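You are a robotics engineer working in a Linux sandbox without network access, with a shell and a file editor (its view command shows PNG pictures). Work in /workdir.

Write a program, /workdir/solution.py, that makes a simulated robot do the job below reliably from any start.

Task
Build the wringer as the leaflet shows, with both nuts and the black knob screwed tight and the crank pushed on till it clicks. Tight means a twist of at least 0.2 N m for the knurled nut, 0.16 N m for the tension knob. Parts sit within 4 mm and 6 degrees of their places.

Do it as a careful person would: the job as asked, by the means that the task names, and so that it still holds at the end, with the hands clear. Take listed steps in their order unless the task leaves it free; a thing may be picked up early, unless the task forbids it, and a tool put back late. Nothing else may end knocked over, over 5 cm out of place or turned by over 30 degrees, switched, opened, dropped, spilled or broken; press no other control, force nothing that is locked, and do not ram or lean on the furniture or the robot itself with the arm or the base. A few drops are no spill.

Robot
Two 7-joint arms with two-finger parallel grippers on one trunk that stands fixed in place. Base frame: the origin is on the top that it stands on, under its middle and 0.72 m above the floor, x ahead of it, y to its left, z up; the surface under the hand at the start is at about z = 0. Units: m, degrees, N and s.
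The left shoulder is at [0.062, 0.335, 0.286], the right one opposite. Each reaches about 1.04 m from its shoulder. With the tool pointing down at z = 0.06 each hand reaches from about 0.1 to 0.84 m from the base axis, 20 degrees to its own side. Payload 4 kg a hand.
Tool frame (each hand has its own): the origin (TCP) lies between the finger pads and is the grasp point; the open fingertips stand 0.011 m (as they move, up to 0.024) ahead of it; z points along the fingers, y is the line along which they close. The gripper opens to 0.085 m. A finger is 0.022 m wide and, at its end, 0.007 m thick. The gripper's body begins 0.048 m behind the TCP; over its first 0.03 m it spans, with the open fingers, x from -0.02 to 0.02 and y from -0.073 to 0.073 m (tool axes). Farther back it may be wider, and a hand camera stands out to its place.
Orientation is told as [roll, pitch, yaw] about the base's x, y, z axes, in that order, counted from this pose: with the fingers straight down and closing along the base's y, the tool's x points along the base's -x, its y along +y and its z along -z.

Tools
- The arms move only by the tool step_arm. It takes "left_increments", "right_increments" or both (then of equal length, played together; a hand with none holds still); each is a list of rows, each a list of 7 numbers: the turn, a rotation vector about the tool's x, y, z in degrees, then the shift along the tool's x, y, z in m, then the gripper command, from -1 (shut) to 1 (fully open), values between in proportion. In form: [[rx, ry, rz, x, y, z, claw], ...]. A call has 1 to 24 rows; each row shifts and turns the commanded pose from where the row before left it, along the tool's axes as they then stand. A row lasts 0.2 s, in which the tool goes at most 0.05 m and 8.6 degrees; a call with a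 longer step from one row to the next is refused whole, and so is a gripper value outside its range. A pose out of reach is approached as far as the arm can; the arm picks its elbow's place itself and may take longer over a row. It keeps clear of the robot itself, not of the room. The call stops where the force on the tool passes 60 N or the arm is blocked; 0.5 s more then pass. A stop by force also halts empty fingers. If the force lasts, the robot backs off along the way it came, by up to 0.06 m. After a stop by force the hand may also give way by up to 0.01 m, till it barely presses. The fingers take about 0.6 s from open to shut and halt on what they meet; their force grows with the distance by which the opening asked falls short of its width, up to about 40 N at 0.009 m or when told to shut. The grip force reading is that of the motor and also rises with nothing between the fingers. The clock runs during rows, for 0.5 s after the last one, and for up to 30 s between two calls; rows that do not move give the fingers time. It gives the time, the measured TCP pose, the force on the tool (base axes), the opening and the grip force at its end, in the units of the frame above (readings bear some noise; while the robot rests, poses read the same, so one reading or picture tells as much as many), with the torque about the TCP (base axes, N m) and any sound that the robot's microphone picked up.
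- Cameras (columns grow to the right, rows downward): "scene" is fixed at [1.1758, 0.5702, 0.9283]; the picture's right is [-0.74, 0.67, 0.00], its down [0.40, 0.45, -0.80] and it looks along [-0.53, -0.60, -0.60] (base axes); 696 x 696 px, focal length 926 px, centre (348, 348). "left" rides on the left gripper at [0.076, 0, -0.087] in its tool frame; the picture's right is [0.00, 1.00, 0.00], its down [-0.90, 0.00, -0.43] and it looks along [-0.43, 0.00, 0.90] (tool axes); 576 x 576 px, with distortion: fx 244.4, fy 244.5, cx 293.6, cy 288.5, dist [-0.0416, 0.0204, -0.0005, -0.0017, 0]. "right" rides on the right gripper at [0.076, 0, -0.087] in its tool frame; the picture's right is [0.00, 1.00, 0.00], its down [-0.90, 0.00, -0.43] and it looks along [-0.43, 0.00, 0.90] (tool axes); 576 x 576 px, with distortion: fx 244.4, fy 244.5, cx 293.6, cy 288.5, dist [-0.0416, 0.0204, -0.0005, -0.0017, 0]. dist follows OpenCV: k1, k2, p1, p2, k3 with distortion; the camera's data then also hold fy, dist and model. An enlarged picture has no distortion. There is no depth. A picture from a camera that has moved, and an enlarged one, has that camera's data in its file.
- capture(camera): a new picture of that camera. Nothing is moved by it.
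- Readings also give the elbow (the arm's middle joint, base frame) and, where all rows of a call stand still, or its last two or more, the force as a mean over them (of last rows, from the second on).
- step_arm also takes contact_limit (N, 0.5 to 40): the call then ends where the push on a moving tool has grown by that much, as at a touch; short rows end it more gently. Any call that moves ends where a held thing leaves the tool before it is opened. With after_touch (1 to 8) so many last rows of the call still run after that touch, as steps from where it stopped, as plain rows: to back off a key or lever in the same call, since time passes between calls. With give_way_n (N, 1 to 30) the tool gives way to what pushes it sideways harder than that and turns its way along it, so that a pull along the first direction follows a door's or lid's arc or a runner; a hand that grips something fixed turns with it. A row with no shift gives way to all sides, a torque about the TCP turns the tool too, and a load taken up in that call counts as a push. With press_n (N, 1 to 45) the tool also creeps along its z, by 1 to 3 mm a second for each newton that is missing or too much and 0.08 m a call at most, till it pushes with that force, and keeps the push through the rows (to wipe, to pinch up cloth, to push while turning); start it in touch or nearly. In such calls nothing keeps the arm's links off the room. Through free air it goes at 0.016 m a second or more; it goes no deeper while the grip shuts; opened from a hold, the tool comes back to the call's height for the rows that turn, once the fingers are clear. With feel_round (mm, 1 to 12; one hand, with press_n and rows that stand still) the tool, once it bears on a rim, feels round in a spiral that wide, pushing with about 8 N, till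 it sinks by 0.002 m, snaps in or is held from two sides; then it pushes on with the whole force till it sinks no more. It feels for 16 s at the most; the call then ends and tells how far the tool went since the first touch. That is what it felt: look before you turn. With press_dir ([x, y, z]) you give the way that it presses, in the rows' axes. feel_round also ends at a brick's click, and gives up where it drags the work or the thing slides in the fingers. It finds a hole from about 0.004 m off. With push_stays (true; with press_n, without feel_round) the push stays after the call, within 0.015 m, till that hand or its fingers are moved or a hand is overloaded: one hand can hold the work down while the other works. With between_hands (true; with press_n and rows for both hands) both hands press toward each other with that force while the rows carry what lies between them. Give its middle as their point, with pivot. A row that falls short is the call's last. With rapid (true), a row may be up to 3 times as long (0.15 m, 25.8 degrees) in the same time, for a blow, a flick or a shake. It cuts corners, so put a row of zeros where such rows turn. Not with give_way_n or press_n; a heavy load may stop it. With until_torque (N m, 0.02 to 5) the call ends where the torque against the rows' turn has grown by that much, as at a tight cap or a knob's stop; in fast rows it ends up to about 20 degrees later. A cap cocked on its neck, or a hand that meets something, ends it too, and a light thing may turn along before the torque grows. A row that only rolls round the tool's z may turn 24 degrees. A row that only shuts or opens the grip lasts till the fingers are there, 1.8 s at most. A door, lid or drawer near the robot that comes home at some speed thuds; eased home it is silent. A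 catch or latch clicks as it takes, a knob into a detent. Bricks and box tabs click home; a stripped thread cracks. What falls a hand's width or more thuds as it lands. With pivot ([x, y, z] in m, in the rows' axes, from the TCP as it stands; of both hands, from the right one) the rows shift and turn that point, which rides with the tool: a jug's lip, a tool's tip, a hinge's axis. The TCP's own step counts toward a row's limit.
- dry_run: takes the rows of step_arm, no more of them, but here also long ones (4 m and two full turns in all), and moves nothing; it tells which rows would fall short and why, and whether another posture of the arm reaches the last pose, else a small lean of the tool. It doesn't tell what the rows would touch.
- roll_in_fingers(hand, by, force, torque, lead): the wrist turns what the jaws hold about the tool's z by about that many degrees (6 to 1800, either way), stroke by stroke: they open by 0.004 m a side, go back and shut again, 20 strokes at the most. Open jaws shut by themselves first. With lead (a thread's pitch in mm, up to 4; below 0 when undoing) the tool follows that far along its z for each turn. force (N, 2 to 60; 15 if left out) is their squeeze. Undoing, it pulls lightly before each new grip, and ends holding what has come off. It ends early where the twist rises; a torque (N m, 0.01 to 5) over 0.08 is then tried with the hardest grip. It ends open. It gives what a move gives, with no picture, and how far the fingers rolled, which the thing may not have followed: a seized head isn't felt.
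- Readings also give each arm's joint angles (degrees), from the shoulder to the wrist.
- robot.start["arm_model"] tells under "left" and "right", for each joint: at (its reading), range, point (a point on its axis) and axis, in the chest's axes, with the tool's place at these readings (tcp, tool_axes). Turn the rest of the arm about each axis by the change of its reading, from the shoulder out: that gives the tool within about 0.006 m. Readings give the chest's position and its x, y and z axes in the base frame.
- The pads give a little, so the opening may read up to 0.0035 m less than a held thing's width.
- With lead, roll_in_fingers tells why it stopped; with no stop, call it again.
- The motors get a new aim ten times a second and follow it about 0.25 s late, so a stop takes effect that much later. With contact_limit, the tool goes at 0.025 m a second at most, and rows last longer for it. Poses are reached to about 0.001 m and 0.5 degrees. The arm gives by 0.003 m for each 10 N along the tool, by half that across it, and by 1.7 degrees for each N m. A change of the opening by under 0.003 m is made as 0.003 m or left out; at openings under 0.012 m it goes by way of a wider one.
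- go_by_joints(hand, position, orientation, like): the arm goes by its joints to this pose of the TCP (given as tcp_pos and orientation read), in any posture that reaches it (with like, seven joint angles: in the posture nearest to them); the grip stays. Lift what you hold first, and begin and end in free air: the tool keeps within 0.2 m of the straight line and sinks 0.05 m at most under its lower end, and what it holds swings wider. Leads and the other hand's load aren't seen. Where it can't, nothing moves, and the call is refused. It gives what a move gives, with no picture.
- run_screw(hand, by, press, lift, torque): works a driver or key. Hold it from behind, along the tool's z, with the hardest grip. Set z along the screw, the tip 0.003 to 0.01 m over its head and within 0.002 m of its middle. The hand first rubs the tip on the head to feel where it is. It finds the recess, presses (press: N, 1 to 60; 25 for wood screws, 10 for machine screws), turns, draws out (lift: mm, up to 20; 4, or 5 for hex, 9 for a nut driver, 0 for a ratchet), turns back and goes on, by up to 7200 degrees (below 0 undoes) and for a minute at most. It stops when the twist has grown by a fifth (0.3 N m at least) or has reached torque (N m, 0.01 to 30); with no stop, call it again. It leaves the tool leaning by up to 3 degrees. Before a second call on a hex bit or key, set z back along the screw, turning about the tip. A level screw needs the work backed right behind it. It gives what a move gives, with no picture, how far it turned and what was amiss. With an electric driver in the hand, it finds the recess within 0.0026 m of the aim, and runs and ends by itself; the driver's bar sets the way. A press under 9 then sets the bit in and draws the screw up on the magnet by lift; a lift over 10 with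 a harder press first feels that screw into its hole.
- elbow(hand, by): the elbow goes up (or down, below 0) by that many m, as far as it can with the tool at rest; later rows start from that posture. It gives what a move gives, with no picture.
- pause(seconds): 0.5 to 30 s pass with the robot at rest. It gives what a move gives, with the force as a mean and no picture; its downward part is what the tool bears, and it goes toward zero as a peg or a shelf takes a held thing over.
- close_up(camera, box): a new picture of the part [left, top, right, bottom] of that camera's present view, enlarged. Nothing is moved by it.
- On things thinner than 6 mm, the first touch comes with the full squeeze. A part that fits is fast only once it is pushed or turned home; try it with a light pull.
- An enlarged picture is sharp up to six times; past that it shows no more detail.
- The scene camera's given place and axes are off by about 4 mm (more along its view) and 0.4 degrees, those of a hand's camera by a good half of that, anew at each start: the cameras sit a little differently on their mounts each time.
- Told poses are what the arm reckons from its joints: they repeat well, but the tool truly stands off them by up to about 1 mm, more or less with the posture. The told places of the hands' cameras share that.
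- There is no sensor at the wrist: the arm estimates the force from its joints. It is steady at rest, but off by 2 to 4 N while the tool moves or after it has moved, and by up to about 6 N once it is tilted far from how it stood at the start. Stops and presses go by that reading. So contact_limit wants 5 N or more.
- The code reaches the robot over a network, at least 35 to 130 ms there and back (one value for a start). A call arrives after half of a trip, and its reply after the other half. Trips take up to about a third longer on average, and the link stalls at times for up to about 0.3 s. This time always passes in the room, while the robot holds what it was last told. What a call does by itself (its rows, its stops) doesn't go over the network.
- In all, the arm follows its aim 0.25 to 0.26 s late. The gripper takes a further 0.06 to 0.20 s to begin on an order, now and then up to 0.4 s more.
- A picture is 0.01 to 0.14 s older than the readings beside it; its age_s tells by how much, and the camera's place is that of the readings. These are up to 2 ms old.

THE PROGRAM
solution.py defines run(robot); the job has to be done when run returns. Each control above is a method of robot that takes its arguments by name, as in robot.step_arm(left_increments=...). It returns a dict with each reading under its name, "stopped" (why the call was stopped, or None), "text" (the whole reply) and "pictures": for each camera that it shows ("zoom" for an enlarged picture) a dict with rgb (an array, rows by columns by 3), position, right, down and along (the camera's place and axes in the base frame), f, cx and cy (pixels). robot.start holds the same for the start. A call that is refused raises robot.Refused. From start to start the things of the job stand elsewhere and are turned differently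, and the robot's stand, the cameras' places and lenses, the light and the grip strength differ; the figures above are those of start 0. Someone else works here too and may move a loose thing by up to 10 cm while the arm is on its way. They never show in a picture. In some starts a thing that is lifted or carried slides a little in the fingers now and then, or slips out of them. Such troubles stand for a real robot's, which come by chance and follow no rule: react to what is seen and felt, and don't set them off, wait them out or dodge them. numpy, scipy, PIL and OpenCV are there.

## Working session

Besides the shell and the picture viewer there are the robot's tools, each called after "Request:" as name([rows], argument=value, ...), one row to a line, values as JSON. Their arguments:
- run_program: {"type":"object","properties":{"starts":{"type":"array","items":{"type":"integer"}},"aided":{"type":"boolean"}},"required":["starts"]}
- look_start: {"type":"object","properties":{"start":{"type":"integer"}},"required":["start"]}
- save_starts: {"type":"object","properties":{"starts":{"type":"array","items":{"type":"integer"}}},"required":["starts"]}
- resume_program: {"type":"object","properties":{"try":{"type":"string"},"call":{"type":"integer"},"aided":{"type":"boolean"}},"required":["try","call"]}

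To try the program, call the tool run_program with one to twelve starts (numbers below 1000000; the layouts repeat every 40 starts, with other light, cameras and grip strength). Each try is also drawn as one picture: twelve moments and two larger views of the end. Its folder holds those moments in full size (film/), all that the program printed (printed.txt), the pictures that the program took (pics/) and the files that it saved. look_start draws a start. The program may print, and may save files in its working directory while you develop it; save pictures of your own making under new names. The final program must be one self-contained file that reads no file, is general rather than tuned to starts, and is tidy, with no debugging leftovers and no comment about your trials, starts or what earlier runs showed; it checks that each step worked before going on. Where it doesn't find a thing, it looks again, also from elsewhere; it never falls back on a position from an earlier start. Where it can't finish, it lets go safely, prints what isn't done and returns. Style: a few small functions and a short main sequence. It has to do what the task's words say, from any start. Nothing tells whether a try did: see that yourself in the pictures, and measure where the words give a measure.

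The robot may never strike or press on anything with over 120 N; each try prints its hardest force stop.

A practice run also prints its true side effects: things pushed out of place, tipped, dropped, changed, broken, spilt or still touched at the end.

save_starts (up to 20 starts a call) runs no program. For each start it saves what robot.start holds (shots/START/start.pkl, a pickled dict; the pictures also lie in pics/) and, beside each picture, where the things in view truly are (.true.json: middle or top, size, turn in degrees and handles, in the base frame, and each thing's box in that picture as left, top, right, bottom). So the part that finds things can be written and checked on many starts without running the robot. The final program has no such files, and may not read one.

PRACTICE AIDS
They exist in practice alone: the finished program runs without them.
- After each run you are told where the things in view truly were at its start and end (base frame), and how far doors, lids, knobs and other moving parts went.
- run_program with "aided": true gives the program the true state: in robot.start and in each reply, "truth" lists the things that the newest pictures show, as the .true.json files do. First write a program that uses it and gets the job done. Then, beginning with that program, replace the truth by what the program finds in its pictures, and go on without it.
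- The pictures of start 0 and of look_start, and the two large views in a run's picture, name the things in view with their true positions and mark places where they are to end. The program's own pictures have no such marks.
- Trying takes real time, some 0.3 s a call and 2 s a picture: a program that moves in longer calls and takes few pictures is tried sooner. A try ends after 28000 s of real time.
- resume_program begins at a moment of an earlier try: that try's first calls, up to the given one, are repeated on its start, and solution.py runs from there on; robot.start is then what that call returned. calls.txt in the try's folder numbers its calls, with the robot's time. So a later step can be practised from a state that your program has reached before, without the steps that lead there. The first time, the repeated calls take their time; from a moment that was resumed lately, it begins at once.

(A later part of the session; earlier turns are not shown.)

```bash
cd /workdir; cat > tab.py <<'E'
import json,glob,collections,pickle
T=collections.defaultdict(list)
for s in range(40):
    th={}
    for c in ['scene','right','left']:
        try: d=json.load(open(f'shots/{s}/pics/000_{c}.true.json'))
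        except: continue
        for t in d['things']:
            th[(t['name'],tuple(t['centre']))]=t
    for (n,c),t in th.items(): T[n].append((s,t))
for n,l in T.items():
    print('==',n,len(l),l[0][1]['size'], set(k for _,t in l for k in t))
    print('  '+' | '.join(f"{s}:{t['centre'][0]:.3f},{t['centre'][1]:.3f},{t['centre'][2]:.3f} y{t['yaw']:.0f} t{t['tilt']}" for s,t in l))
E
python3 tab.py
```

```text
== drip pan 40 [0.2, 0.058, 0.024] {'name', 'box', 'tilt', 'foot_top_z', 'centre', 'size', 'yaw'}
  0:0.379,0.106,0.020 y-2 t15 | 1:0.335,0.105,0.021 y-180 t0 | 2:0.435,0.005,0.021 y180 t0 | 3:0.385,0.055,0.021 y180 t0 | 4:0.385,0.055,0.021 y180 t0 | 5:0.435,0.105,0.021 y-180 t0 | 6:0.481,0.092,0.021 y-136 t0 | 7:0.385,0.055,0.021 y180 t0 | 8:0.412,0.113,0.020 y72 t4 | 9:0.351,0.161,0.019 y6 t11 | 10:0.435,0.005,0.021 y180 t0 | 11:0.435,0.055,0.021 y180 t0 | 12:0.435,0.005,0.021 y180 t0 | 13:0.471,0.157,0.020 y-76 t5 | 14:0.386,0.065,0.019 y-5 t10 | 15:0.316,0.062,0.020 y-7 t5 | 16:0.435,0.105,0.021 y180 t0 | 17:0.286,0.011,0.021 y-2 t0 | 18:0.481,0.107,0.020 y-179 t15 | 19:0.344,0.113,0.018 y178 t12 | 20:0.420,0.054,0.020 y180 t17 | 21:0.420,0.047,0.021 y-36 t0 | 22:0.344,0.039,0.021 y152 t0 | 23:0.398,0.121,0.021 y163 t0 | 24:0.328,0.022,0.021 y178 t0 | 25:0.435,0.105,0.021 y180 t0 | 26:0.247,0.056,0.020 y-5 t12 | 27:0.300,0.076,0.021 y-17 t0 | 28:0.385,0.055,0.021 y180 t0 | 29:0.316,0.113,0.020 y79 t4 | 30:0.388,0.136,0.021 y-166 t0 | 31:0.398,0.078,0.021 y80 t0 | 32:0.374,0.098,0.021 y155 t0 | 33:0.309,0.080,0.021 y3 t0 | 34:0.240,0.118,0.021 y6 t0 | 35:0.388,0.210,0.020 y147 t6 | 36:0.435,0.105,0.021 y180 t0 | 37:0.335,0.105,0.021 y180 t0 | 38:0.435,0.005,0.021 y180 t0 | 39:0.346,0.166,0.019 y-153 t6
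== drive roller 40 [0.042, 0.042, 0.3] {'name', 'box', 'tilt', 'foot_top_z', 'centre', 'size', 'yaw'}
  0:0.491,-0.321,0.030 y180 t90 | 1:0.441,-0.271,0.030 y180 t90 | 2:0.541,-0.371,0.030 y180 t90 | 3:0.491,-0.321,0.030 y180 t90 | 4:0.491,-0.321,0.030 y180 t90 | 5:0.541,-0.271,0.030 y180 t90 | 6:0.541,-0.321,0.030 y180 t90 | 7:0.491,-0.321,0.030 y180 t90 | 8:0.491,-0.321,0.030 y180 t90 | 9:0.441,-0.271,0.030 y180 t90 | 10:0.541,-0.371,0.030 y180 t90 | 11:0.541,-0.321,0.030 y180 t90 | 12:0.541,-0.371,0.030 y180 t90 | 13:0.541,-0.271,0.030 y180 t90 | 14:0.541,-0.371,0.030 y180 t90 | 15:0.541,-0.321,0.030 y180 t90 | 16:0.541,-0.271,0.030 y180 t90 | 17:0.491,-0.371,0.030 y180 t90 | 18:0.541,-0.321,0.030 y180 t90 | 19:0.491,-0.321,0.030 y180 t90 | 20:0.491,-0.371,0.030 y180 t90 | 21:0.541,-0.371,0.030 y180 t90 | 22:0.491,-0.371,0.030 y180 t90 | 23:0.541,-0.271,0.030 y180 t90 | 24:0.541,-0.371,0.030 y180 t90 | 25:0.541,-0.271,0.030 y180 t90 | 26:0.441,-0.371,0.030 y180 t90 | 27:0.491,-0.321,0.030 y180 t90 | 28:0.491,-0.321,0.030 y180 t90 | 29:0.391,-0.321,0.030 y180 t90 | 30:0.541,-0.271,0.030 y180 t90 | 31:0.491,-0.321,0.030 y180 t90 | 32:0.491,-0.321,0.030 y180 t90 | 33:0.491,-0.321,0.030 y180 t90 | 34:0.441,-0.271,0.030 y180 t90 | 35:0.541,-0.221,0.030 y180 t90 | 36:0.541,-0.271,0.030 y180 t90 | 37:0.441,-0.271,0.030 y180 t90 | 38:0.541,-0.371,0.030 y180 t90 | 39:0.541,-0.271,0.030 y180 t90
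== pressure roller 40 [0.042, 0.042, 0.282] {'name', 'box', 'tilt', 'foot_top_z', 'centre', 'size', 'yaw'}
  0:0.564,-0.330,0.030 y180 t90 | 1:0.514,-0.280,0.030 y180 t90 | 2:0.614,-0.380,0.030 y180 t90 | 3:0.564,-0.330,0.030 y180 t90 | 4:0.564,-0.330,0.030 y180 t90 | 5:0.614,-0.280,0.030 y180 t90 | 6:0.614,-0.330,0.030 y180 t90 | 7:0.564,-0.330,0.030 y180 t90 | 8:0.564,-0.330,0.030 y180 t90 | 9:0.514,-0.280,0.030 y180 t90 | 10:0.614,-0.380,0.030 y180 t90 | 11:0.614,-0.330,0.030 y180 t90 | 12:0.614,-0.380,0.030 y180 t90 | 13:0.614,-0.280,0.030 y180 t90 | 14:0.614,-0.380,0.030 y180 t90 | 15:0.614,-0.330,0.030 y180 t90 | 16:0.614,-0.280,0.030 y180 t90 | 17:0.564,-0.380,0.030 y180 t90 | 18:0.614,-0.330,0.030 y180 t90 | 19:0.564,-0.330,0.030 y180 t90 | 20:0.564,-0.380,0.030 y180 t90 | 21:0.614,-0.380,0.030 y180 t90 | 22:0.564,-0.380,0.030 y180 t90 | 23:0.614,-0.280,0.030 y180 t90 | 24:0.614,-0.380,0.030 y180 t90 | 25:0.614,-0.280,0.030 y180 t90 | 26:0.514,-0.380,0.030 y180 t90 | 27:0.564,-0.330,0.030 y180 t90 | 28:0.564,-0.330,0.030 y180 t90 | 29:0.464,-0.330,0.030 y180 t90 | 30:0.614,-0.280,0.030 y180 t90 | 31:0.564,-0.330,0.030 y180 t90 | 32:0.564,-0.330,0.030 y180 t90 | 33:0.564,-0.330,0.030 y180 t90 | 34:0.514,-0.280,0.030 y180 t90 | 35:0.614,-0.230,0.030 y180 t90 | 36:0.614,-0.280,0.030 y180 t90 | 37:0.514,-0.280,0.030 y180 t90 | 38:0.614,-0.380,0.030 y180 t90 | 39:0.614,-0.280,0.030 y180 t90
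== bearing fork 80 [0.022, 0.042, 0.06] {'name', 'box', 'tilt', 'foot_top_z', 'centre', 'size', 'yaw'}
  0:0.400,-0.115,0.039 y90 t0 | 0:0.341,-0.119,0.039 y-105 t0 | 1:0.269,-0.089,0.039 y-70 t0 | 1:0.300,-0.029,0.039 y7 t0 | 2:0.395,-0.194,0.039 y-131 t0 | 2:0.415,-0.103,0.039 y37 t0 | 3:0.400,-0.115,0.039 y90 t0 | 3:0.332,-0.128,0.039 y89 t0 | 4:0.348,-0.133,0.039 y-25 t0 | 4:0.410,-0.064,0.039 y-104 t0 | 5:0.620,-0.007,0.039 y-57 t0 | 5:0.440,-0.103,0.039 y-83 t0 | 6:0.450,-0.115,0.039 y90 t0 | 6:0.366,-0.139,0.039 y-146 t0 | 7:0.341,-0.130,0.039 y96 t0 | 7:0.407,-0.131,0.039 y178 t0 | 8:0.319,-0.146,0.039 y-150 t0 | 8:0.557,-0.060,0.039 y-107 t0 | 9:0.361,-0.099,0.039 y-95 t0 | 9:0.350,-0.005,0.039 y90 t0 | 10:0.466,-0.187,0.039 y53 t0 | 10:0.450,-0.105,0.039 y90 t0 | 11:0.410,-0.110,0.039 y118 t0 | 11:0.450,-0.055,0.039 y90 t0 | 12:0.627,-0.130,0.039 y-57 t0 | 12:0.382,-0.178,0.039 y151 t0 | 13:0.356,-0.073,0.039 y-125 t0 | 13:0.439,-0.037,0.039 y-167 t0 | 14:0.441,-0.184,0.039 y-134 t0 | 14:0.462,-0.097,0.039 y-128 t0 | 15:0.353,-0.136,0.039 y32 t0 | 15:0.519,-0.125,0.039 y-51 t0 | 16:0.436,-0.037,0.039 y-61 t0 | 16:0.501,-0.066,0.039 y-169 t0 | 17:0.409,-0.151,0.039 y116 t0 | 17:0.482,-0.109,0.039 y-18 t0 | 18:0.434,-0.147,0.039 y-81 t0 | 18:0.431,-0.067,0.039 y125 t0 | 19:0.368,-0.078,0.039 y170 t0 | 19:0.325,-0.138,0.039 y130 t0 | 20:0.580,-0.136,0.039 y81 t0 | 20:0.488,-0.098,0.039 y76 t0 | 21:0.380,-0.184,0.039 y22 t0 | 21:0.409,-0.124,0.039 y-149 t0 | 22:0.338,-0.180,0.039 y178 t0 | 22:0.514,-0.113,0.039 y89 t0 | 23:0.450,-0.065,0.039 y90 t0 | 23:0.420,0.004,0.039 y82 t0 | 24:0.396,-0.179,0.039 y44 t0 | 24:0.470,-0.122,0.039 y28 t0 | 25:0.450,-0.065,0.039 y90 t0 | 25:0.365,-0.096,0.039 y-109 t0 | 26:0.499,-0.096,0.039 y-7 t0 | 26:0.323,-0.119,0.039 y58 t0 |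 27:0.309,-0.132,0.039 y-15 t0 | 27:0.368,-0.157,0.039 y-94 t0 | 28:0.366,-0.122,0.039 y-118 t0 | 28:0.447,-0.083,0.039 y152 t0 | 29:0.297,-0.134,0.039 y-114 t0 | 29:0.386,-0.117,0.039 y-83 t0 | 30:0.450,-0.065,0.039 y90 t0 | 30:0.461,-0.005,0.039 y-126 t0 | 31:0.549,-0.055,0.039 y85 t0 | 31:0.410,-0.064,0.039 y-77 t0 | 32:0.380,-0.102,0.039 y121 t0 | 32:0.400,-0.055,0.039 y90 t0 | 33:0.308,-0.129,0.039 y146 t0 | 33:0.412,-0.120,0.039 y-57 t0 | 34:0.389,-0.080,0.039 y125 t0 | 34:0.310,-0.004,0.039 y-55 t0 | 35:0.411,-0.011,0.039 y-23 t0 | 35:0.450,0.045,0.039 y90 t0 | 36:0.466,-0.049,0.039 y76 t0 | 36:0.425,0.002,0.039 y-67 t0 | 37:0.516,-0.093,0.039 y99 t0 | 37:0.306,-0.018,0.039 y31 t0 | 38:0.395,-0.176,0.039 y-59 t0 | 38:0.439,-0.124,0.039 y64 t0 | 39:0.422,-0.003,0.039 y42 t0 | 39:0.365,-0.072,0.039 y124 t0
== pressure block 80 [0.022, 0.042, 0.045] {'name', 'box', 'tilt', 'foot_top_z', 'centre', 'size', 'yaw'}
  0:0.480,-0.120,0.032 y90 t0 | 0:0.353,-0.065,0.032 y17 t0 | 1:0.396,-0.078,0.032 y-143 t0 | 1:0.378,-0.006,0.032 y-120 t0 | 2:0.468,-0.168,0.032 y160 t0 | 2:0.634,-0.147,0.032 y117 t0 | 3:0.480,-0.120,0.032 y90 t0 | 3:0.594,-0.073,0.032 y38 t0 | 4:0.402,-0.125,0.032 y-72 t0 | 4:0.511,-0.067,0.032 y163 t0 | 5:0.408,-0.025,0.032 y-107 t0 | 5:0.530,-0.015,0.032 y90 t0 | 6:0.530,-0.120,0.032 y90 t0 | 6:0.547,-0.048,0.032 y112 t0 | 7:0.502,-0.116,0.032 y-147 t0 | 7:0.372,-0.070,0.032 y14 t0 | 8:0.379,-0.144,0.032 y117 t0 | 8:0.480,-0.065,0.032 y90 t0 | 9:0.430,-0.070,0.032 y90 t0 | 9:0.455,-0.026,0.032 y-77 t0 | 10:0.530,-0.170,0.032 y90 t0 | 10:0.534,-0.096,0.032 y-53 t0 | 11:0.477,-0.122,0.032 y72 t0 | 11:0.530,-0.065,0.032 y90 t0 | 12:0.517,-0.157,0.032 y-75 t0 | 12:0.530,-0.115,0.032 y90 t0 | 13:0.566,-0.083,0.032 y172 t0 | 13:0.639,-0.100,0.032 y52 t0 | 14:0.394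,-0.172,0.032 y-177 t0 | 14:0.543,-0.109,0.032 y35 t0 | 15:0.517,-0.072,0.032 y76 t0 | 15:0.423,-0.126,0.032 y-11 t0 | 16:0.379,-0.072,0.032 y-164 t0 | 16:0.530,-0.015,0.032 y90 t0 | 17:0.469,-0.176,0.032 y-124 t0 | 17:0.539,-0.133,0.032 y179 t0 | 18:0.594,-0.084,0.032 y173 t0 | 18:0.517,-0.071,0.032 y62 t0 | 19:0.435,-0.092,0.032 y178 t0 | 19:0.634,-0.138,0.011 y-169 t90 | 20:0.436,-0.169,0.032 y110 t0 | 20:0.387,-0.194,0.032 y-175 t0 | 21:0.530,-0.170,0.032 y90 t0 | 21:0.530,-0.115,0.032 y90 t0 | 22:0.485,-0.160,0.032 y-90 t0 | 22:0.458,-0.110,0.032 y94 t0 | 23:0.538,-0.039,0.032 y180 t0 | 23:0.494,-0.019,0.032 y-7 t0 | 24:0.531,-0.179,0.032 y-148 t0 | 24:0.468,-0.195,0.032 y-69 t0 | 25:0.560,-0.087,0.032 y-70 t0 | 25:0.507,-0.014,0.032 y-83 t0 | 26:0.444,-0.134,0.032 y178 t0 | 26:0.388,-0.105,0.032 y-63 t0 | 27:0.535,-0.121,0.032 y-118 t0 | 27:0.480,-0.065,0.032 y90 t0 | 28:0.521,-0.120,0.032 y119 t0 | 28:0.590,-0.099,0.032 y-172 t0 | 29:0.533,-0.138,0.011 y-27 t90 | 29:0.380,-0.065,0.032 y90 t0 | 30:0.530,-0.070,0.032 y90 t0 | 30:0.594,-0.042,0.032 y-117 t0 | 31:0.312,-0.155,0.032 y-93 t0 | 31:0.480,-0.065,0.032 y90 t0 | 32:0.537,-0.137,0.032 y3 t0 | 32:0.410,-0.147,0.032 y87 t0 | 33:0.480,-0.120,0.032 y90 t0 | 33:0.460,-0.060,0.032 y86 t0 | 34:0.587,-0.011,0.011 y0 t90 | 34:0.430,-0.015,0.032 y90 t0 | 35:0.549,-0.025,0.032 y36 t0 | 35:0.530,0.035,0.032 y90 t0 | 36:0.398,-0.086,0.032 y4 t0 | 36:0.574,-0.006,0.032 y63 t0 | 37:0.426,-0.052,0.032 y91 t0 | 37:0.430,-0.015,0.032 y90 t0 | 38:0.607,-0.126,0.032 y-165 t0 | 38:0.500,-0.107,0.032 y-39 t0 | 39:0.458,-0.098,0.032 y129 t0 | 39:0.591,-0.028,0.032 y108 t0
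== rubber buffer 80 [0.022, 0.021, 0.016] {'name', 'box', 'tilt', 'foot_top_z', 'centre', 'size', 'yaw'}
  0:0.578,-0.148,0.017 y39 t0 | 0:0.542,-0.078,0.017 y-110 t0 | 1:0.543,-0.105,0.017 y-126 t0 | 1:0.478,-0.030,0.017 y63 t0 | 2:0.476,-0.109,0.017 y21 t0 | 2:0.656,-0.096,0.012 y-133 t28 | 3:0.537,-0.116,0.017 y111 t0 | 3:0.580,-0.162,0.017 y170 t0 | 4:0.555,-0.140,0.017 y63 t0 | 4:0.606,-0.112,0.012 y89 t29 | 5:0.477,-0.017,0.017 y-43 t0 | 5:0.622,-0.084,0.017 y64 t0 | 6:0.478,-0.153,0.017 y89 t0 | 6:0.632,-0.071,0.017 y-41 t0 | 7:0.560,-0.152,0.017 y104 t0 | 7:0.605,-0.086,0.013 y96 t32 | 8:0.531,-0.130,0.017 y84 t0 | 8:0.481,-0.107,0.017 y96 t0 | 9:0.533,-0.095,0.017 y4 t0 | 9:0.529,-0.050,0.017 y-177 t0 | 10:0.596,-0.156,0.017 y-137 t0 | 10:0.403,-0.143,0.017 y109 t0 | 11:0.607,-0.161,0.017 y50 t0 | 11:0.655,-0.065,0.012 y8 t30 | 12:0.436,-0.136,0.017 y95 t0 | 12:0.662,-0.186,0.010 y-91 t90 | 13:0.446,-0.102,0.017 y-82 t0 | 13:0.497,-0.094,0.017 y155 t0 | 14:0.630,-0.205,0.017 y-27 t0 | 14:0.610,-0.120,0.017 y90 t0 | 15:0.637,-0.143,0.017 y149 t0 | 15:0.593,-0.131,0.017 y126 t0 | 16:0.622,-0.096,0.017 y-140 t0 | 16:0.557,-0.063,0.017 y7 t0 | 17:0.555,-0.190,0.017 y-175 t0 | 17:0.606,-0.149,0.012 y-101 t29 | 18:0.628,-0.144,0.017 y73 t0 | 18:0.368,-0.123,0.017 y142 t0 | 19:0.393,-0.139,0.017 y95 t0 | 19:0.535,-0.065,0.017 y45 t0 | 20:0.592,-0.189,0.017 y-11 t0 | 20:0.338,-0.163,0.017 y-26 t0 | 21:0.470,-0.187,0.017 y-53 t0 | 21:0.602,-0.210,0.017 y-91 t0 | 22:0.560,-0.175,0.017 y90 t0 | 22:0.560,-0.120,0.017 y90 t0 | 23:0.632,-0.096,0.017 y42 t0 | 23:0.592,-0.045,0.017 y-45 t0 | 24:0.639,-0.208,0.017 y-35 t0 | 24:0.610,-0.120,0.017 y90 t0 | 25:0.663,-0.066,0.011 y-84 t90 | 25:0.402,-0.027,0.017 y42 t0 | 26:0.563,-0.138,0.010 y-91 t90 | 26:0.537,-0.195,0.017 y148 t0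 | 27:0.349,-0.103,0.017 y-87 t0 | 27:0.434,-0.105,0.017 y168 t0 | 28:0.592,-0.160,0.017 y-30 t0 | 28:0.306,-0.150,0.017 y176 t0 | 29:0.303,-0.078,0.017 y-95 t0 | 29:0.466,-0.051,0.017 y-79 t0 | 30:0.666,-0.050,0.011 y81 t90 | 30:0.380,-0.102,0.017 y141 t0 | 31:0.352,-0.099,0.017 y120 t0 | 31:0.605,-0.153,0.012 y-111 t30 | 32:0.336,-0.157,0.017 y84 t0 | 32:0.539,-0.047,0.017 y-142 t0 | 33:0.605,-0.138,0.012 y-133 t30 | 33:0.525,-0.082,0.017 y-51 t0 | 34:0.510,-0.056,0.017 y91 t0 | 34:0.479,-0.016,0.017 y12 t0 | 35:0.638,-0.019,0.017 y-147 t0 | 35:0.596,0.044,0.017 y-44 t0 | 36:0.582,-0.061,0.017 y-148 t0 | 36:0.655,-0.022,0.013 y-178 t31 | 37:0.556,-0.052,0.012 y-150 t32 | 37:0.510,-0.037,0.017 y-66 t0 | 38:0.598,-0.205,0.017 y164 t0 | 38:0.654,-0.166,0.012 y59 t33 | 39:0.530,-0.032,0.017 y129 t0 | 39:0.657,-0.053,0.012 y-68 t27
== pressure bar 40 [0.272, 0.026, 0.008] {'name', 'box', 'tilt', 'foot_top_z', 'centre', 'size', 'yaw'}
  0:0.435,-0.545,0.021 y180 t0 | 1:0.385,-0.495,0.021 y-180 t0 | 2:0.485,-0.595,0.021 y180 t0 | 3:0.435,-0.545,0.021 y180 t0 | 4:0.435,-0.545,0.021 y180 t0 | 5:0.485,-0.495,0.021 y180 t0 | 6:0.485,-0.545,0.021 y180 t0 | 7:0.435,-0.545,0.021 y180 t0 | 8:0.435,-0.545,0.021 y180 t0 | 9:0.385,-0.495,0.021 y180 t0 | 10:0.485,-0.595,0.021 y180 t0 | 11:0.485,-0.545,0.021 y180 t0 | 12:0.485,-0.595,0.021 y180 t0 | 13:0.485,-0.495,0.021 y180 t0 | 14:0.485,-0.595,0.021 y180 t0 | 15:0.485,-0.545,0.021 y180 t0 | 16:0.485,-0.495,0.021 y180 t0 | 17:0.435,-0.595,0.021 y180 t0 | 18:0.485,-0.545,0.021 y180 t0 | 19:0.435,-0.545,0.021 y180 t0 | 20:0.435,-0.595,0.021 y180 t0 | 21:0.485,-0.595,0.021 y-180 t0 | 22:0.435,-0.595,0.021 y180 t0 | 23:0.485,-0.495,0.021 y180 t0 | 24:0.485,-0.595,0.021 y180 t0 | 25:0.485,-0.495,0.021 y180 t0 | 26:0.385,-0.595,0.021 y180 t0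 | 27:0.435,-0.545,0.021 y180 t0 | 28:0.435,-0.545,0.021 y180 t0 | 29:0.335,-0.545,0.021 y180 t0 | 30:0.485,-0.495,0.021 y180 t0 | 31:0.435,-0.545,0.021 y-180 t0 | 32:0.435,-0.545,0.021 y180 t0 | 33:0.435,-0.545,0.021 y180 t0 | 34:0.385,-0.495,0.021 y180 t0 | 35:0.485,-0.445,0.021 y180 t0 | 36:0.485,-0.495,0.021 y180 t0 | 37:0.385,-0.495,0.021 y180 t0 | 38:0.485,-0.595,0.021 y180 t0 | 39:0.485,-0.495,0.021 y180 t0
== bridge plate 40 [0.28, 0.06, 0.014] {'name', 'tilt', 'foot_top_z', 'centre', 'size', 'yaw'}
  0:0.468,-0.776,0.015 y-177 t17 | 1:0.385,-0.665,0.024 y-180 t0 | 2:0.485,-0.765,0.024 y180 t0 | 3:0.410,-0.742,0.024 y171 t0 | 4:0.435,-0.715,0.024 y180 t0 | 5:0.485,-0.665,0.024 y-180 t0 | 6:0.485,-0.715,0.024 y180 t0 | 7:0.435,-0.715,0.024 y180 t0 | 8:0.402,-0.750,0.023 y15 t14 | 9:0.386,-0.706,0.021 y4 t20 | 10:0.485,-0.765,0.024 y180 t0 | 11:0.485,-0.715,0.024 y180 t0 | 12:0.478,-0.821,0.019 y-164 t5 | 13:0.476,-0.709,0.020 y-19 t7 | 14:0.542,-0.827,0.017 y-31 t4 | 15:0.485,-0.715,0.024 y180 t0 | 16:0.456,-0.703,0.021 y-6 t20 | 17:0.407,-0.766,0.024 y-10 t0 | 18:0.513,-0.718,0.024 y-168 t0 | 19:0.439,-0.751,0.022 y7 t19 | 20:0.402,-0.819,0.018 y-155 t5 | 21:0.530,-0.824,0.021 y40 t7 | 22:0.435,-0.765,0.024 y180 t0 | 23:0.485,-0.665,0.024 y-180 t0 | 24:0.485,-0.765,0.024 y-180 t0 | 25:0.485,-0.665,0.024 y180 t0 | 26:0.385,-0.765,0.024 y180 t0 | 27:0.410,-0.762,0.021 y21 t10 | 28:0.435,-0.715,0.024 y180 t0 | 29:0.335,-0.715,0.024 y180 t0 | 30:0.466,-0.673,0.024 y-9 t0 | 31:0.435,-0.715,0.024 y-180 t0 | 32:0.435,-0.715,0.024 y180 t0 | 33:0.407,-0.736,0.024 y-178 t0 | 34:0.354,-0.719,0.017 y2 t20 | 35:0.485,-0.615,0.024 y180 t0 | 36:0.534,-0.707,0.020 y6 t22 | 37:0.385,-0.665,0.024 y180 t0 | 38:0.471,-0.810,0.020 y154 t5 | 39:0.485,-0.665,0.024 y180 t0
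== feed board 40 [0.272, 0.046, 0.008] {'name', 'box', 'tilt', 'foot_top_z', 'centre', 'size', 'yaw'}
  0:0.435,-0.623,0.021 y180 t0 | 1:0.385,-0.573,0.021 y-180 t0 | 2:0.485,-0.673,0.021 y180 t0 | 3:0.435,-0.623,0.021 y180 t0 | 4:0.435,-0.623,0.021 y180 t0 | 5:0.485,-0.573,0.021 y180 t0 | 6:0.485,-0.623,0.021 y180 t0 | 7:0.435,-0.623,0.021 y180 t0 | 8:0.435,-0.623,0.021 y180 t0 | 9:0.385,-0.573,0.021 y180 t0 | 10:0.485,-0.673,0.021 y180 t0 | 11:0.485,-0.623,0.021 y180 t0 | 12:0.485,-0.673,0.021 y180 t0 | 13:0.485,-0.573,0.021 y180 t0 | 14:0.485,-0.673,0.021 y180 t0 | 15:0.485,-0.623,0.021 y180 t0 | 16:0.485,-0.573,0.021 y180 t0 | 17:0.435,-0.673,0.021 y180 t0 | 18:0.485,-0.623,0.021 y180 t0 | 19:0.435,-0.623,0.021 y180 t0 | 20:0.435,-0.673,0.021 y180 t0 | 21:0.485,-0.673,0.021 y-180 t0 | 22:0.435,-0.673,0.021 y180 t0 | 23:0.485,-0.573,0.021 y180 t0 | 24:0.485,-0.673,0.021 y180 t0 | 25:0.485,-0.573,0.021 y180 t0 | 26:0.385,-0.673,0.021 y180 t0 | 27:0.435,-0.623,0.021 y180 t0 | 28:0.435,-0.623,0.021 y180 t0 | 29:0.335,-0.623,0.021 y180 t0 | 30:0.485,-0.573,0.021 y180 t0 | 31:0.435,-0.623,0.021 y-180 t0 | 32:0.435,-0.623,0.021 y180 t0 | 33:0.435,-0.623,0.021 y180 t0 | 34:0.385,-0.573,0.021 y180 t0 | 35:0.485,-0.523,0.021 y180 t0 | 36:0.485,-0.573,0.021 y180 t0 | 37:0.385,-0.573,0.021 y180 t0 | 38:0.485,-0.673,0.021 y180 t0 | 39:0.485,-0.573,0.021 y180 t0
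== knurled nut 80 [0.027, 0.027, 0.015] {'name', 'box', 'tilt', 'foot_top_z', 'centre', 'size', 'yaw'}
  0:0.541,0.113,0.013 y-2 t90 | 0:0.607,-0.069,0.009 y33 t12 | 1:0.556,0.027,0.009 y-6 t13 | 1:0.553,0.095,0.011 y161 t47 | 2:0.340,-0.170,0.017 y-60 t0 | 2:0.575,0.007,0.017 y90 t0 | 3:0.609,-0.002,0.013 y-87 t90 | 3:0.537,0.023,0.017 y-79 t0 | 4:0.605,-0.052,0.009 y144 t14 | 4:0.558,0.013,0.017 y-158 t0 | 5:0.461,0.044,0.017 y-52 t0 | 5:0.660,0.061,0.008 y-18 t0 | 6:0.610,-0.010,0.017 y90 t0 | 6:0.657,0.015,0.009 y150 t13 | 7:0.572,0.044,0.017 y-87 t0 | 7:0.582,0.112,0.009 y72 t13 | 8:0.605,0.021,0.010 y10 t24 | 8:0.318,0.056,0.017 y177 t0 | 9:0.330,0.064,0.017 y137 t0 | 9:0.517,0.079,0.017 y-174 t0 | 10:0.616,-0.077,0.017 y-168 t0 | 10:0.577,0.022,0.017 y-166 t0 | 11:0.655,-0.151,0.009 y-88 t14 | 11:0.577,0.076,0.017 y19 t0 | 12:0.575,0.060,0.009 y-76 t14 | 12:0.653,-0.008,0.012 y-47 t48 | 13:0.642,0.161,0.009 y139 t12 | 13:0.572,0.159,0.009 y114 t15 | 14:0.327,-0.199,0.017 y-70 t0 | 14:0.633,-0.058,0.017 y47 t0 | 15:0.486,0.024,0.017 y-116 t0 | 15:0.550,0.113,0.010 y164 t38 | 16:0.656,0.053,0.009 y60 t13 | 16:0.659,0.115,0.008 y30 t0 | 17:0.539,-0.058,0.017 y180 t0 | 17:0.603,-0.078,0.011 y-138 t46 | 18:0.474,0.042,0.017 y-140 t0 | 18:0.611,-0.012,0.017 y-139 t0 | 19:0.572,0.096,0.017 y-36 t0 | 19:0.581,-0.033,0.017 y38 t0 | 20:0.591,-0.077,0.017 y153 t0 | 20:0.536,-0.034,0.017 y-77 t0 | 21:0.551,0.036,0.017 y43 t0 | 21:0.655,-0.013,0.011 y0 t41 | 22:0.606,0.048,0.009 y26 t13 | 22:0.572,-0.069,0.017 y-140 t0 | 23:0.625,0.042,0.017 y81 t0 | 23:0.581,0.147,0.017 y152 t0 | 24:0.636,0.046,0.017 y10 t0 | 24:0.587,0.060,0.009 y-101 t14 | 25:0.511,0.161,0.009 y178 t13 | 25:0.636,0.143,0.017 y1 t0 | 26:0.326,-0.053,0.017 y91 t0 | 26:0.538,-0.069,0.017 y-180 t0 | 27:0.538,0.099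,0.017 y-8 t0 | 27:0.607,-0.106,0.009 y92 t12 | 28:0.453,-0.009,0.017 y-124 t0 | 28:0.379,-0.012,0.017 y-147 t0 | 29:0.438,0.032,0.017 y53 t0 | 29:0.438,0.097,0.017 y-14 t0 | 30:0.443,0.052,0.017 y160 t0 | 30:0.537,0.071,0.017 y-106 t0 | 31:0.529,0.086,0.017 y-15 t0 | 31:0.578,0.094,0.017 y-6 t0 | 32:0.511,0.042,0.017 y-7 t0 | 32:0.590,0.072,0.017 y119 t0 | 33:0.494,0.061,0.017 y-27 t0 | 33:0.396,0.004,0.017 y113 t0 | 34:0.426,0.090,0.017 y-37 t0 | 34:0.555,0.105,0.011 y100 t42 | 35:0.620,0.100,0.017 y127 t0 | 35:0.660,0.179,0.013 y-87 t90 | 36:0.564,0.121,0.017 y-167 t0 | 36:0.627,0.164,0.008 y-172 t0 | 37:0.470,0.106,0.017 y-135 t0 | 37:0.542,0.103,0.017 y-81 t0 | 38:0.657,0.013,0.009 y70 t13 | 38:0.596,0.038,0.017 y-91 t0 | 39:0.593,0.051,0.017 y138 t0 | 39:0.645,0.157,0.012 y-31 t48
== tension knob 40 [0.035, 0.035, 0.046] {'name', 'box', 'tilt', 'foot_top_z', 'centre', 'size', 'yaw'}
  0:0.530,0.032,0.027 y97 t90 | 1:0.491,0.047,0.027 y143 t90 | 2:0.590,-0.066,0.027 y-30 t90 | 3:0.448,-0.010,0.026 y144 t90 | 4:0.593,0.149,0.012 y113 t68 | 5:0.621,0.146,0.027 y165 t90 | 6:0.648,0.077,0.018 y142 t90 | 7:0.503,-0.005,0.036 y90 t0 | 8:0.509,0.072,0.027 y-179 t90 | 9:0.485,0.128,0.027 y-94 t90 | 10:0.480,-0.056,0.026 y179 t90 | 11:0.628,0.062,0.026 y-75 t90 | 12:0.553,-0.055,0.036 y90 t0 | 13:0.589,0.089,0.027 y178 t90 | 14:0.576,0.037,0.027 y78 t90 | 15:0.553,-0.005,0.036 y90 t0 | 16:0.588,0.100,0.027 y-3 t90 | 17:0.504,0.012,0.027 y33 t90 | 18:0.627,0.097,0.027 y109 t90 | 19:0.409,0.030,0.026 y-79 t90 | 20:0.442,-0.012,0.026 y-73 t90 | 21:0.553,-0.055,0.036 y90 t0 | 22:0.484,0.010,0.027 y-139 t90 | 23:0.553,0.045,0.036 y90 t0 | 24:0.553,-0.055,0.036 y90 t0 | 25:0.586,0.011,0.027 y80 t90 | 26:0.401,0.009,0.026 y45 t90 | 27:0.531,-0.002,0.027 y80 t90 | 28:0.552,-0.033,0.027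 y73 t90 | 29:0.515,0.099,0.018 y-60 t90 | 30:0.656,0.030,0.018 y-163 t90 | 31:0.503,-0.005,0.036 y90 t0 | 32:0.486,-0.035,0.027 y-32 t90 | 33:0.503,-0.005,0.036 y90 t0 | 34:0.499,0.230,0.018 y-100 t90 | 35:0.553,0.095,0.036 y90 t0 | 36:0.483,0.031,0.026 y89 t90 | 37:0.364,0.010,0.026 y-157 t90 | 38:0.553,-0.055,0.036 y90 t0 | 39:0.505,0.111,0.027 y-38 t90
== crank 40 [0.079, 0.021, 0.082] {'name', 'box', 'tilt', 'foot_top_z', 'centre', 'size', 'yaw'}
  0:0.311,-0.044,0.049 y-180 t90 | 1:0.261,0.006,0.049 y-180 t90 | 2:0.361,-0.094,0.049 y-180 t90 | 3:0.311,-0.044,0.049 y-180 t90 | 4:0.311,-0.044,0.049 y-180 t90 | 5:0.361,0.006,0.049 y-180 t90 | 6:0.361,-0.044,0.049 y-180 t90 | 7:0.311,-0.044,0.049 y-180 t90 | 8:0.311,-0.044,0.049 y-180 t90 | 9:0.261,0.006,0.049 y-180 t90 | 10:0.361,-0.094,0.049 y-180 t90 | 11:0.361,-0.044,0.049 y-180 t90 | 12:0.361,-0.094,0.049 y-180 t90 | 13:0.361,0.006,0.049 y-180 t90 | 14:0.361,-0.094,0.049 y-180 t90 | 15:0.361,-0.044,0.049 y-180 t90 | 16:0.361,0.006,0.049 y-180 t90 | 17:0.311,-0.094,0.049 y-180 t90 | 18:0.361,-0.044,0.049 y-180 t90 | 19:0.311,-0.044,0.049 y-180 t90 | 20:0.311,-0.094,0.049 y-180 t90 | 21:0.361,-0.094,0.049 y-180 t90 | 22:0.311,-0.094,0.049 y-180 t90 | 23:0.361,0.006,0.049 y-180 t90 | 24:0.361,-0.094,0.049 y-180 t90 | 25:0.361,0.006,0.049 y-180 t90 | 26:0.261,-0.094,0.049 y-180 t90 | 27:0.311,-0.044,0.049 y-180 t90 | 28:0.311,-0.044,0.049 y-180 t90 | 29:0.211,-0.044,0.049 y-180 t90 | 30:0.361,0.006,0.049 y-180 t90 | 31:0.311,-0.044,0.049 y-180 t90 | 32:0.311,-0.044,0.049 y-180 t90 | 33:0.311,-0.044,0.049 y-180 t90 | 34:0.261,0.006,0.049 y-180 t90 | 35:0.361,0.056,0.049 y-180 t90 | 36:0.361,0.006,0.049 y-180 t90 | 37:0.261,0.006,0.049 y-180 t90 | 38:0.361,-0.094,0.049 y-180 t90 | 39:0.361,0.006,0.049 y-180 t90
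```

```bash
cd /workdir; mkdir -p dev; cat > dev/base.py <<'E'
import numpy as np, cv2, pickle
from scipy.spatial.transform import Rotation as Rot
R0=np.diag([-1.,1.,-1.])
def rpy2R(o): return Rot.from_euler('xyz',o,degrees=True).as_matrix()@R0
def R2rpy(R): return Rot.from_matrix(R@R0).as_euler('xyz',degrees=True)
class Arm:
    def __init__(s,robot,h):
        s.r=robot;s.h=h;s.last=robot.start;s.g=1.0
    def pose(s):
        return np.array(s.last[s.h+'_tcp_pos']),rpy2R(s.last[s.h+'_orientation'])
    def rows(s,p,R,g,step=0.045,ang=8,p0=None,Rs=None):
        if p0 is None: p0,Rs=s.pose()
        rv=Rot.from_matrix(Rs.T@R).as_rotvec()
        n=int(max(1,np.ceil(np.linalg.norm(p-p0)/step),np.ceil(np.degrees(np.linalg.norm(rv))/ang)))
        out=[];Rc=Rs
        for i in range(n):
            out.append([*np.degrees(rv/n),*(Rc.T@(p-p0)/n),g]);Rc=Rc@Rot.from_rotvec(rv/n).as_matrix()
        return [[float(x) for x in r] for r in out]
    def go(s,p,R,g=None,step=0.045,ang=8,**k):
        if g is not None:s.g=g
        rows=s.rows(np.array(p,float),R,s.g,step,ang)
        for i in range(0,len(rows),24):
            s.last=s.r.step_arm(**{s.h+'_increments':rows[i:i+24]},**k)
            if s.last['stopped']: print('stopped',s.last['stopped']);break
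        return s.last
E
cat dev/base.py > solution.py; cat >> solution.py <<'E'
def run(robot):
    L=Arm(robot,'left');R=Arm(robot,'right')
    r=L.go([0.45,0.35,0.35],rpy2R([0,0,0]))
    print(r['text']); print(r.keys(), r['pictures'].keys())
    r=R.go([0.55,-0.7,0.4],rpy2R([0,0,0]))
    print(r['text'])
    r=robot.capture(camera='scene');print(r['text'])
    for b in [[250,50,460,260],[270,50,390,170],[340,70,460,190],[250,140,370,260],[320,160,440,280],[250,190,470,410],[260,190,380,330],[360,250,480,400]]:
        r=robot.close_up(camera='scene',box=b);print(r['text'])
    print({k:v for k,v in r['pictures']['zoom'].items() if k!='rgb'},r['pictures']['zoom']['rgb'].shape)
E
```

```text
(no output)
```

Request:
run_program(starts=[0], aided=true)

```text
start 0: the program ran to its end; ended at 5 s after 11 calls; force stops 0; side effects: none; picture: runs/004_start0/film.png
truly, at the start (base frame, m): drip pan middle [0.379, 0.106, 0.02], turned -2.0 degrees; drive roller middle [0.491, -0.321, 0.03], turned 180.0 degrees; pressure roller middle [0.564, -0.33, 0.03], turned 180.0 degrees; bearing fork middle [0.4, -0.115, 0.039], turned 90.0 degrees; pressure block middle [0.48, -0.12, 0.032], turned 90.0 degrees; rubber buffer middle [0.578, -0.148, 0.017], turned 39.0 degrees; bearing fork middle [0.341, -0.119, 0.039], turned -105.0 degrees; pressure block middle [0.353, -0.065, 0.032], turned 17.0 degrees; rubber buffer middle [0.542, -0.078, 0.017], turned -110.0 degrees; pressure bar middle [0.435, -0.545, 0.021], turned 180.0 degrees; bridge plate middle [0.468, -0.776, 0.015], turned -177.0 degrees; feed board middle [0.435, -0.623, 0.021], turned 180.0 degrees; knurled nut middle [0.541, 0.113, 0.013], turned -2.0 degrees; knurled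 nut middle [0.607, -0.069, 0.009], turned 33.0 degrees; tension knob middle [0.53, 0.032, 0.027], turned 97.0 degrees; crank middle [0.311, -0.044, 0.049], turned -180.0 degrees
truly, at the end (base frame, m): drip pan middle [0.379, 0.106, 0.02], turned -2.0 degrees; drive roller middle [0.491, -0.321, 0.03], turned 180.0 degrees; pressure roller middle [0.564, -0.33, 0.03], turned 180.0 degrees; bearing fork middle [0.4, -0.115, 0.039], turned 90.0 degrees; pressure block middle [0.48, -0.12, 0.032], turned 90.0 degrees; rubber buffer middle [0.578, -0.148, 0.017], turned 39.0 degrees; bearing fork middle [0.341, -0.119, 0.039], turned -105.0 degrees; pressure block middle [0.353, -0.065, 0.032], turned 17.0 degrees; rubber buffer middle [0.542, -0.078, 0.017], turned -110.0 degrees; pressure bar middle [0.435, -0.545, 0.021], turned 180.0 degrees; bridge plate middle [0.468, -0.776, 0.015], turned -177.0 degrees; feed board middle [0.435, -0.623, 0.021], turned 180.0 degrees; knurled nut middle [0.541, 0.113, 0.013], turned -2.0 degrees; knurled nut middle [0.607, -0.069, 0.009], turned 33.0 degrees; tension knob middle [0.53, 0.032, 0.027], turned 97.0 degrees; crank middle [0.311, -0.044, 0.049], turned -180.0 degrees
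85.7, 7.3, 83.1, 175.5]
left_elbow: [0.138, 0.3811, 0.696]
right_tcp_pos: [0.3698, -0.2734, 0.3505]
right_orientation: [0.0, 0.0, 0.0]
right_force: [0.1, 0.0, 0.3]
right_ft_torque: [0.0, 0.03, 0.02]
right_grip_width: 0.0851
right_gripper_force: 0.1
right_joint angles: [117.0, -30.4, 71.4, 99.5, 28.6, 90.9, 132.2]
right_elbow: [0.1631, -0.51, 0.6522]
left joints allow a turn about the tool's z of: [0.0, -360.0]
chest position: [-0.0, 0.0, 0.2857]
chest axes: [[1.0, 0.0, 0.0], [0.0, 1.0, 0.0], [0.0, 0.0, 1.0]]
dict_keys(['stopped', 'text', 'time', 'left_tcp_pos', 'left_orientation', 'left_force', 'left_ft_torque', 'left_grip_width', 'left_gripper_force', 'left_joint angles', 'left_elbow', 'right_tcp_pos', 'right_orientation', 'right_force', 'right_ft_torque', 'right_grip_width', 'right_gripper_force', 'right_joint angles', 'right_elbow', "left joints allow a turn about the tool's z of", 'chest position', 'chest axes', 'truth', 'pictures']) dict_keys([])
time: 4.9
left_tcp_pos: [0.4499, 0.3493, 0.3503]
left_orientation: [0.0, 0.0, 0.0]
left_force: [-0.2, 0.4, -0.6]
left_ft_torque: [-0.02, 0.04, -0.11]
left_grip_width: 0.0851
left_gripper_force: 0.1
left_joint angles: [-29.0, 13.4, -33.5, 85.6, 7.4, 83.2, 175.3]
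left_elbow: [0.1388, 0.381, 0.6961]
right_tcp_pos: [0.504, -0.5924, 0.3863]
right_orientation: [0.1, -0.1, -0.1]
right_force: [0.6, 0.8, -0.6]
right_ft_torque: [-0.04, -0.13, 0.11]
right_grip_width: 0.0851
right_gripper_force: 0.0
right_joint angles: [118.7, -52.9, 79.5, 55.0, 62.3, 117.6, 175.7]
right_elbow: [0.2288, -0.616, 0.544]
right hand out of reach, approached as far as the arm can: row 9 (row 9: joint 6, 7 at its end (1 is at the shoulder); short by 0.034 m and 0.0 degrees)
right joints allow a turn about the tool's z of: [360.0, 0.0]
chest position: [-0.0, 0.0, 0.2857]
chest axes: [[1.0, 0.0, 0.0], [0.0, 1.0, 0.0], [0.0, 0.0, 1.0]]
taken
3.31 times; it has an f, cx and cy of its own
5.80 times; it has an f, cx and cy of its own
5.80 times; it has an f, cx and cy of its own
5.80 times; it has an f, cx and cy of its own
5.80 times; it has an f, cx and cy of its own
3.16 times; it has an f, cx and cy of its own
4.97 times; it has an f, cx and cy of its own
4.64 times; it has an f, cx and cy of its own
{'position': array([1.1758, 0.5702, 0.9283]), 'right': array([-0.7447,  0.6674,  0.    ]), 'down': array([ 0.4002,  0.4466, -0.8003]), 'along': array([-0.5341, -0.596 , -0.5996]), 'f': 4294.3, 'cx': 13.9, 'cy': 454.7, 'age_s': 0.036} (696, 696, 3)
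```

```bash
cd /workdir; ls -R runs/004_start0; cat runs/004_start0/calls.txt
```

```text
runs/004_start0:
calls.txt
film
film.png
pics
printed.txt
solution.py

runs/004_start0/film:
00_0s.png
01_0s.png
02_0s.png
03_5s.png
04_5s.png
05_5s.png
06_5s.png
07_5s.png
08_5s.png
09_5s.png
10_5s.png
11_5s.png

runs/004_start0/pics:
000_left.json
000_left.png
000_right.json
000_right.png
000_scene.json
000_scene.png
003_scene.json
003_scene.png
004_zoom.json
004_zoom.png
005_zoom.json
005_zoom.png
006_zoom.json
006_zoom.png
007_zoom.json
007_zoom.png
008_zoom.json
008_zoom.png
009_zoom.json
009_zoom.png
010_zoom.json
010_zoom.png
011_zoom.json
011_zoom.png
1 2.4 s step_arm
2 4.9 s step_arm
3 4.9 s capture
4 5.0 s close_up
5 5.0 s close_up
6 5.1 s close_up
7 5.1 s close_up
8 5.2 s close_up
9 5.2 s close_up
10 5.3 s close_up
11 5.3 s close_up
```

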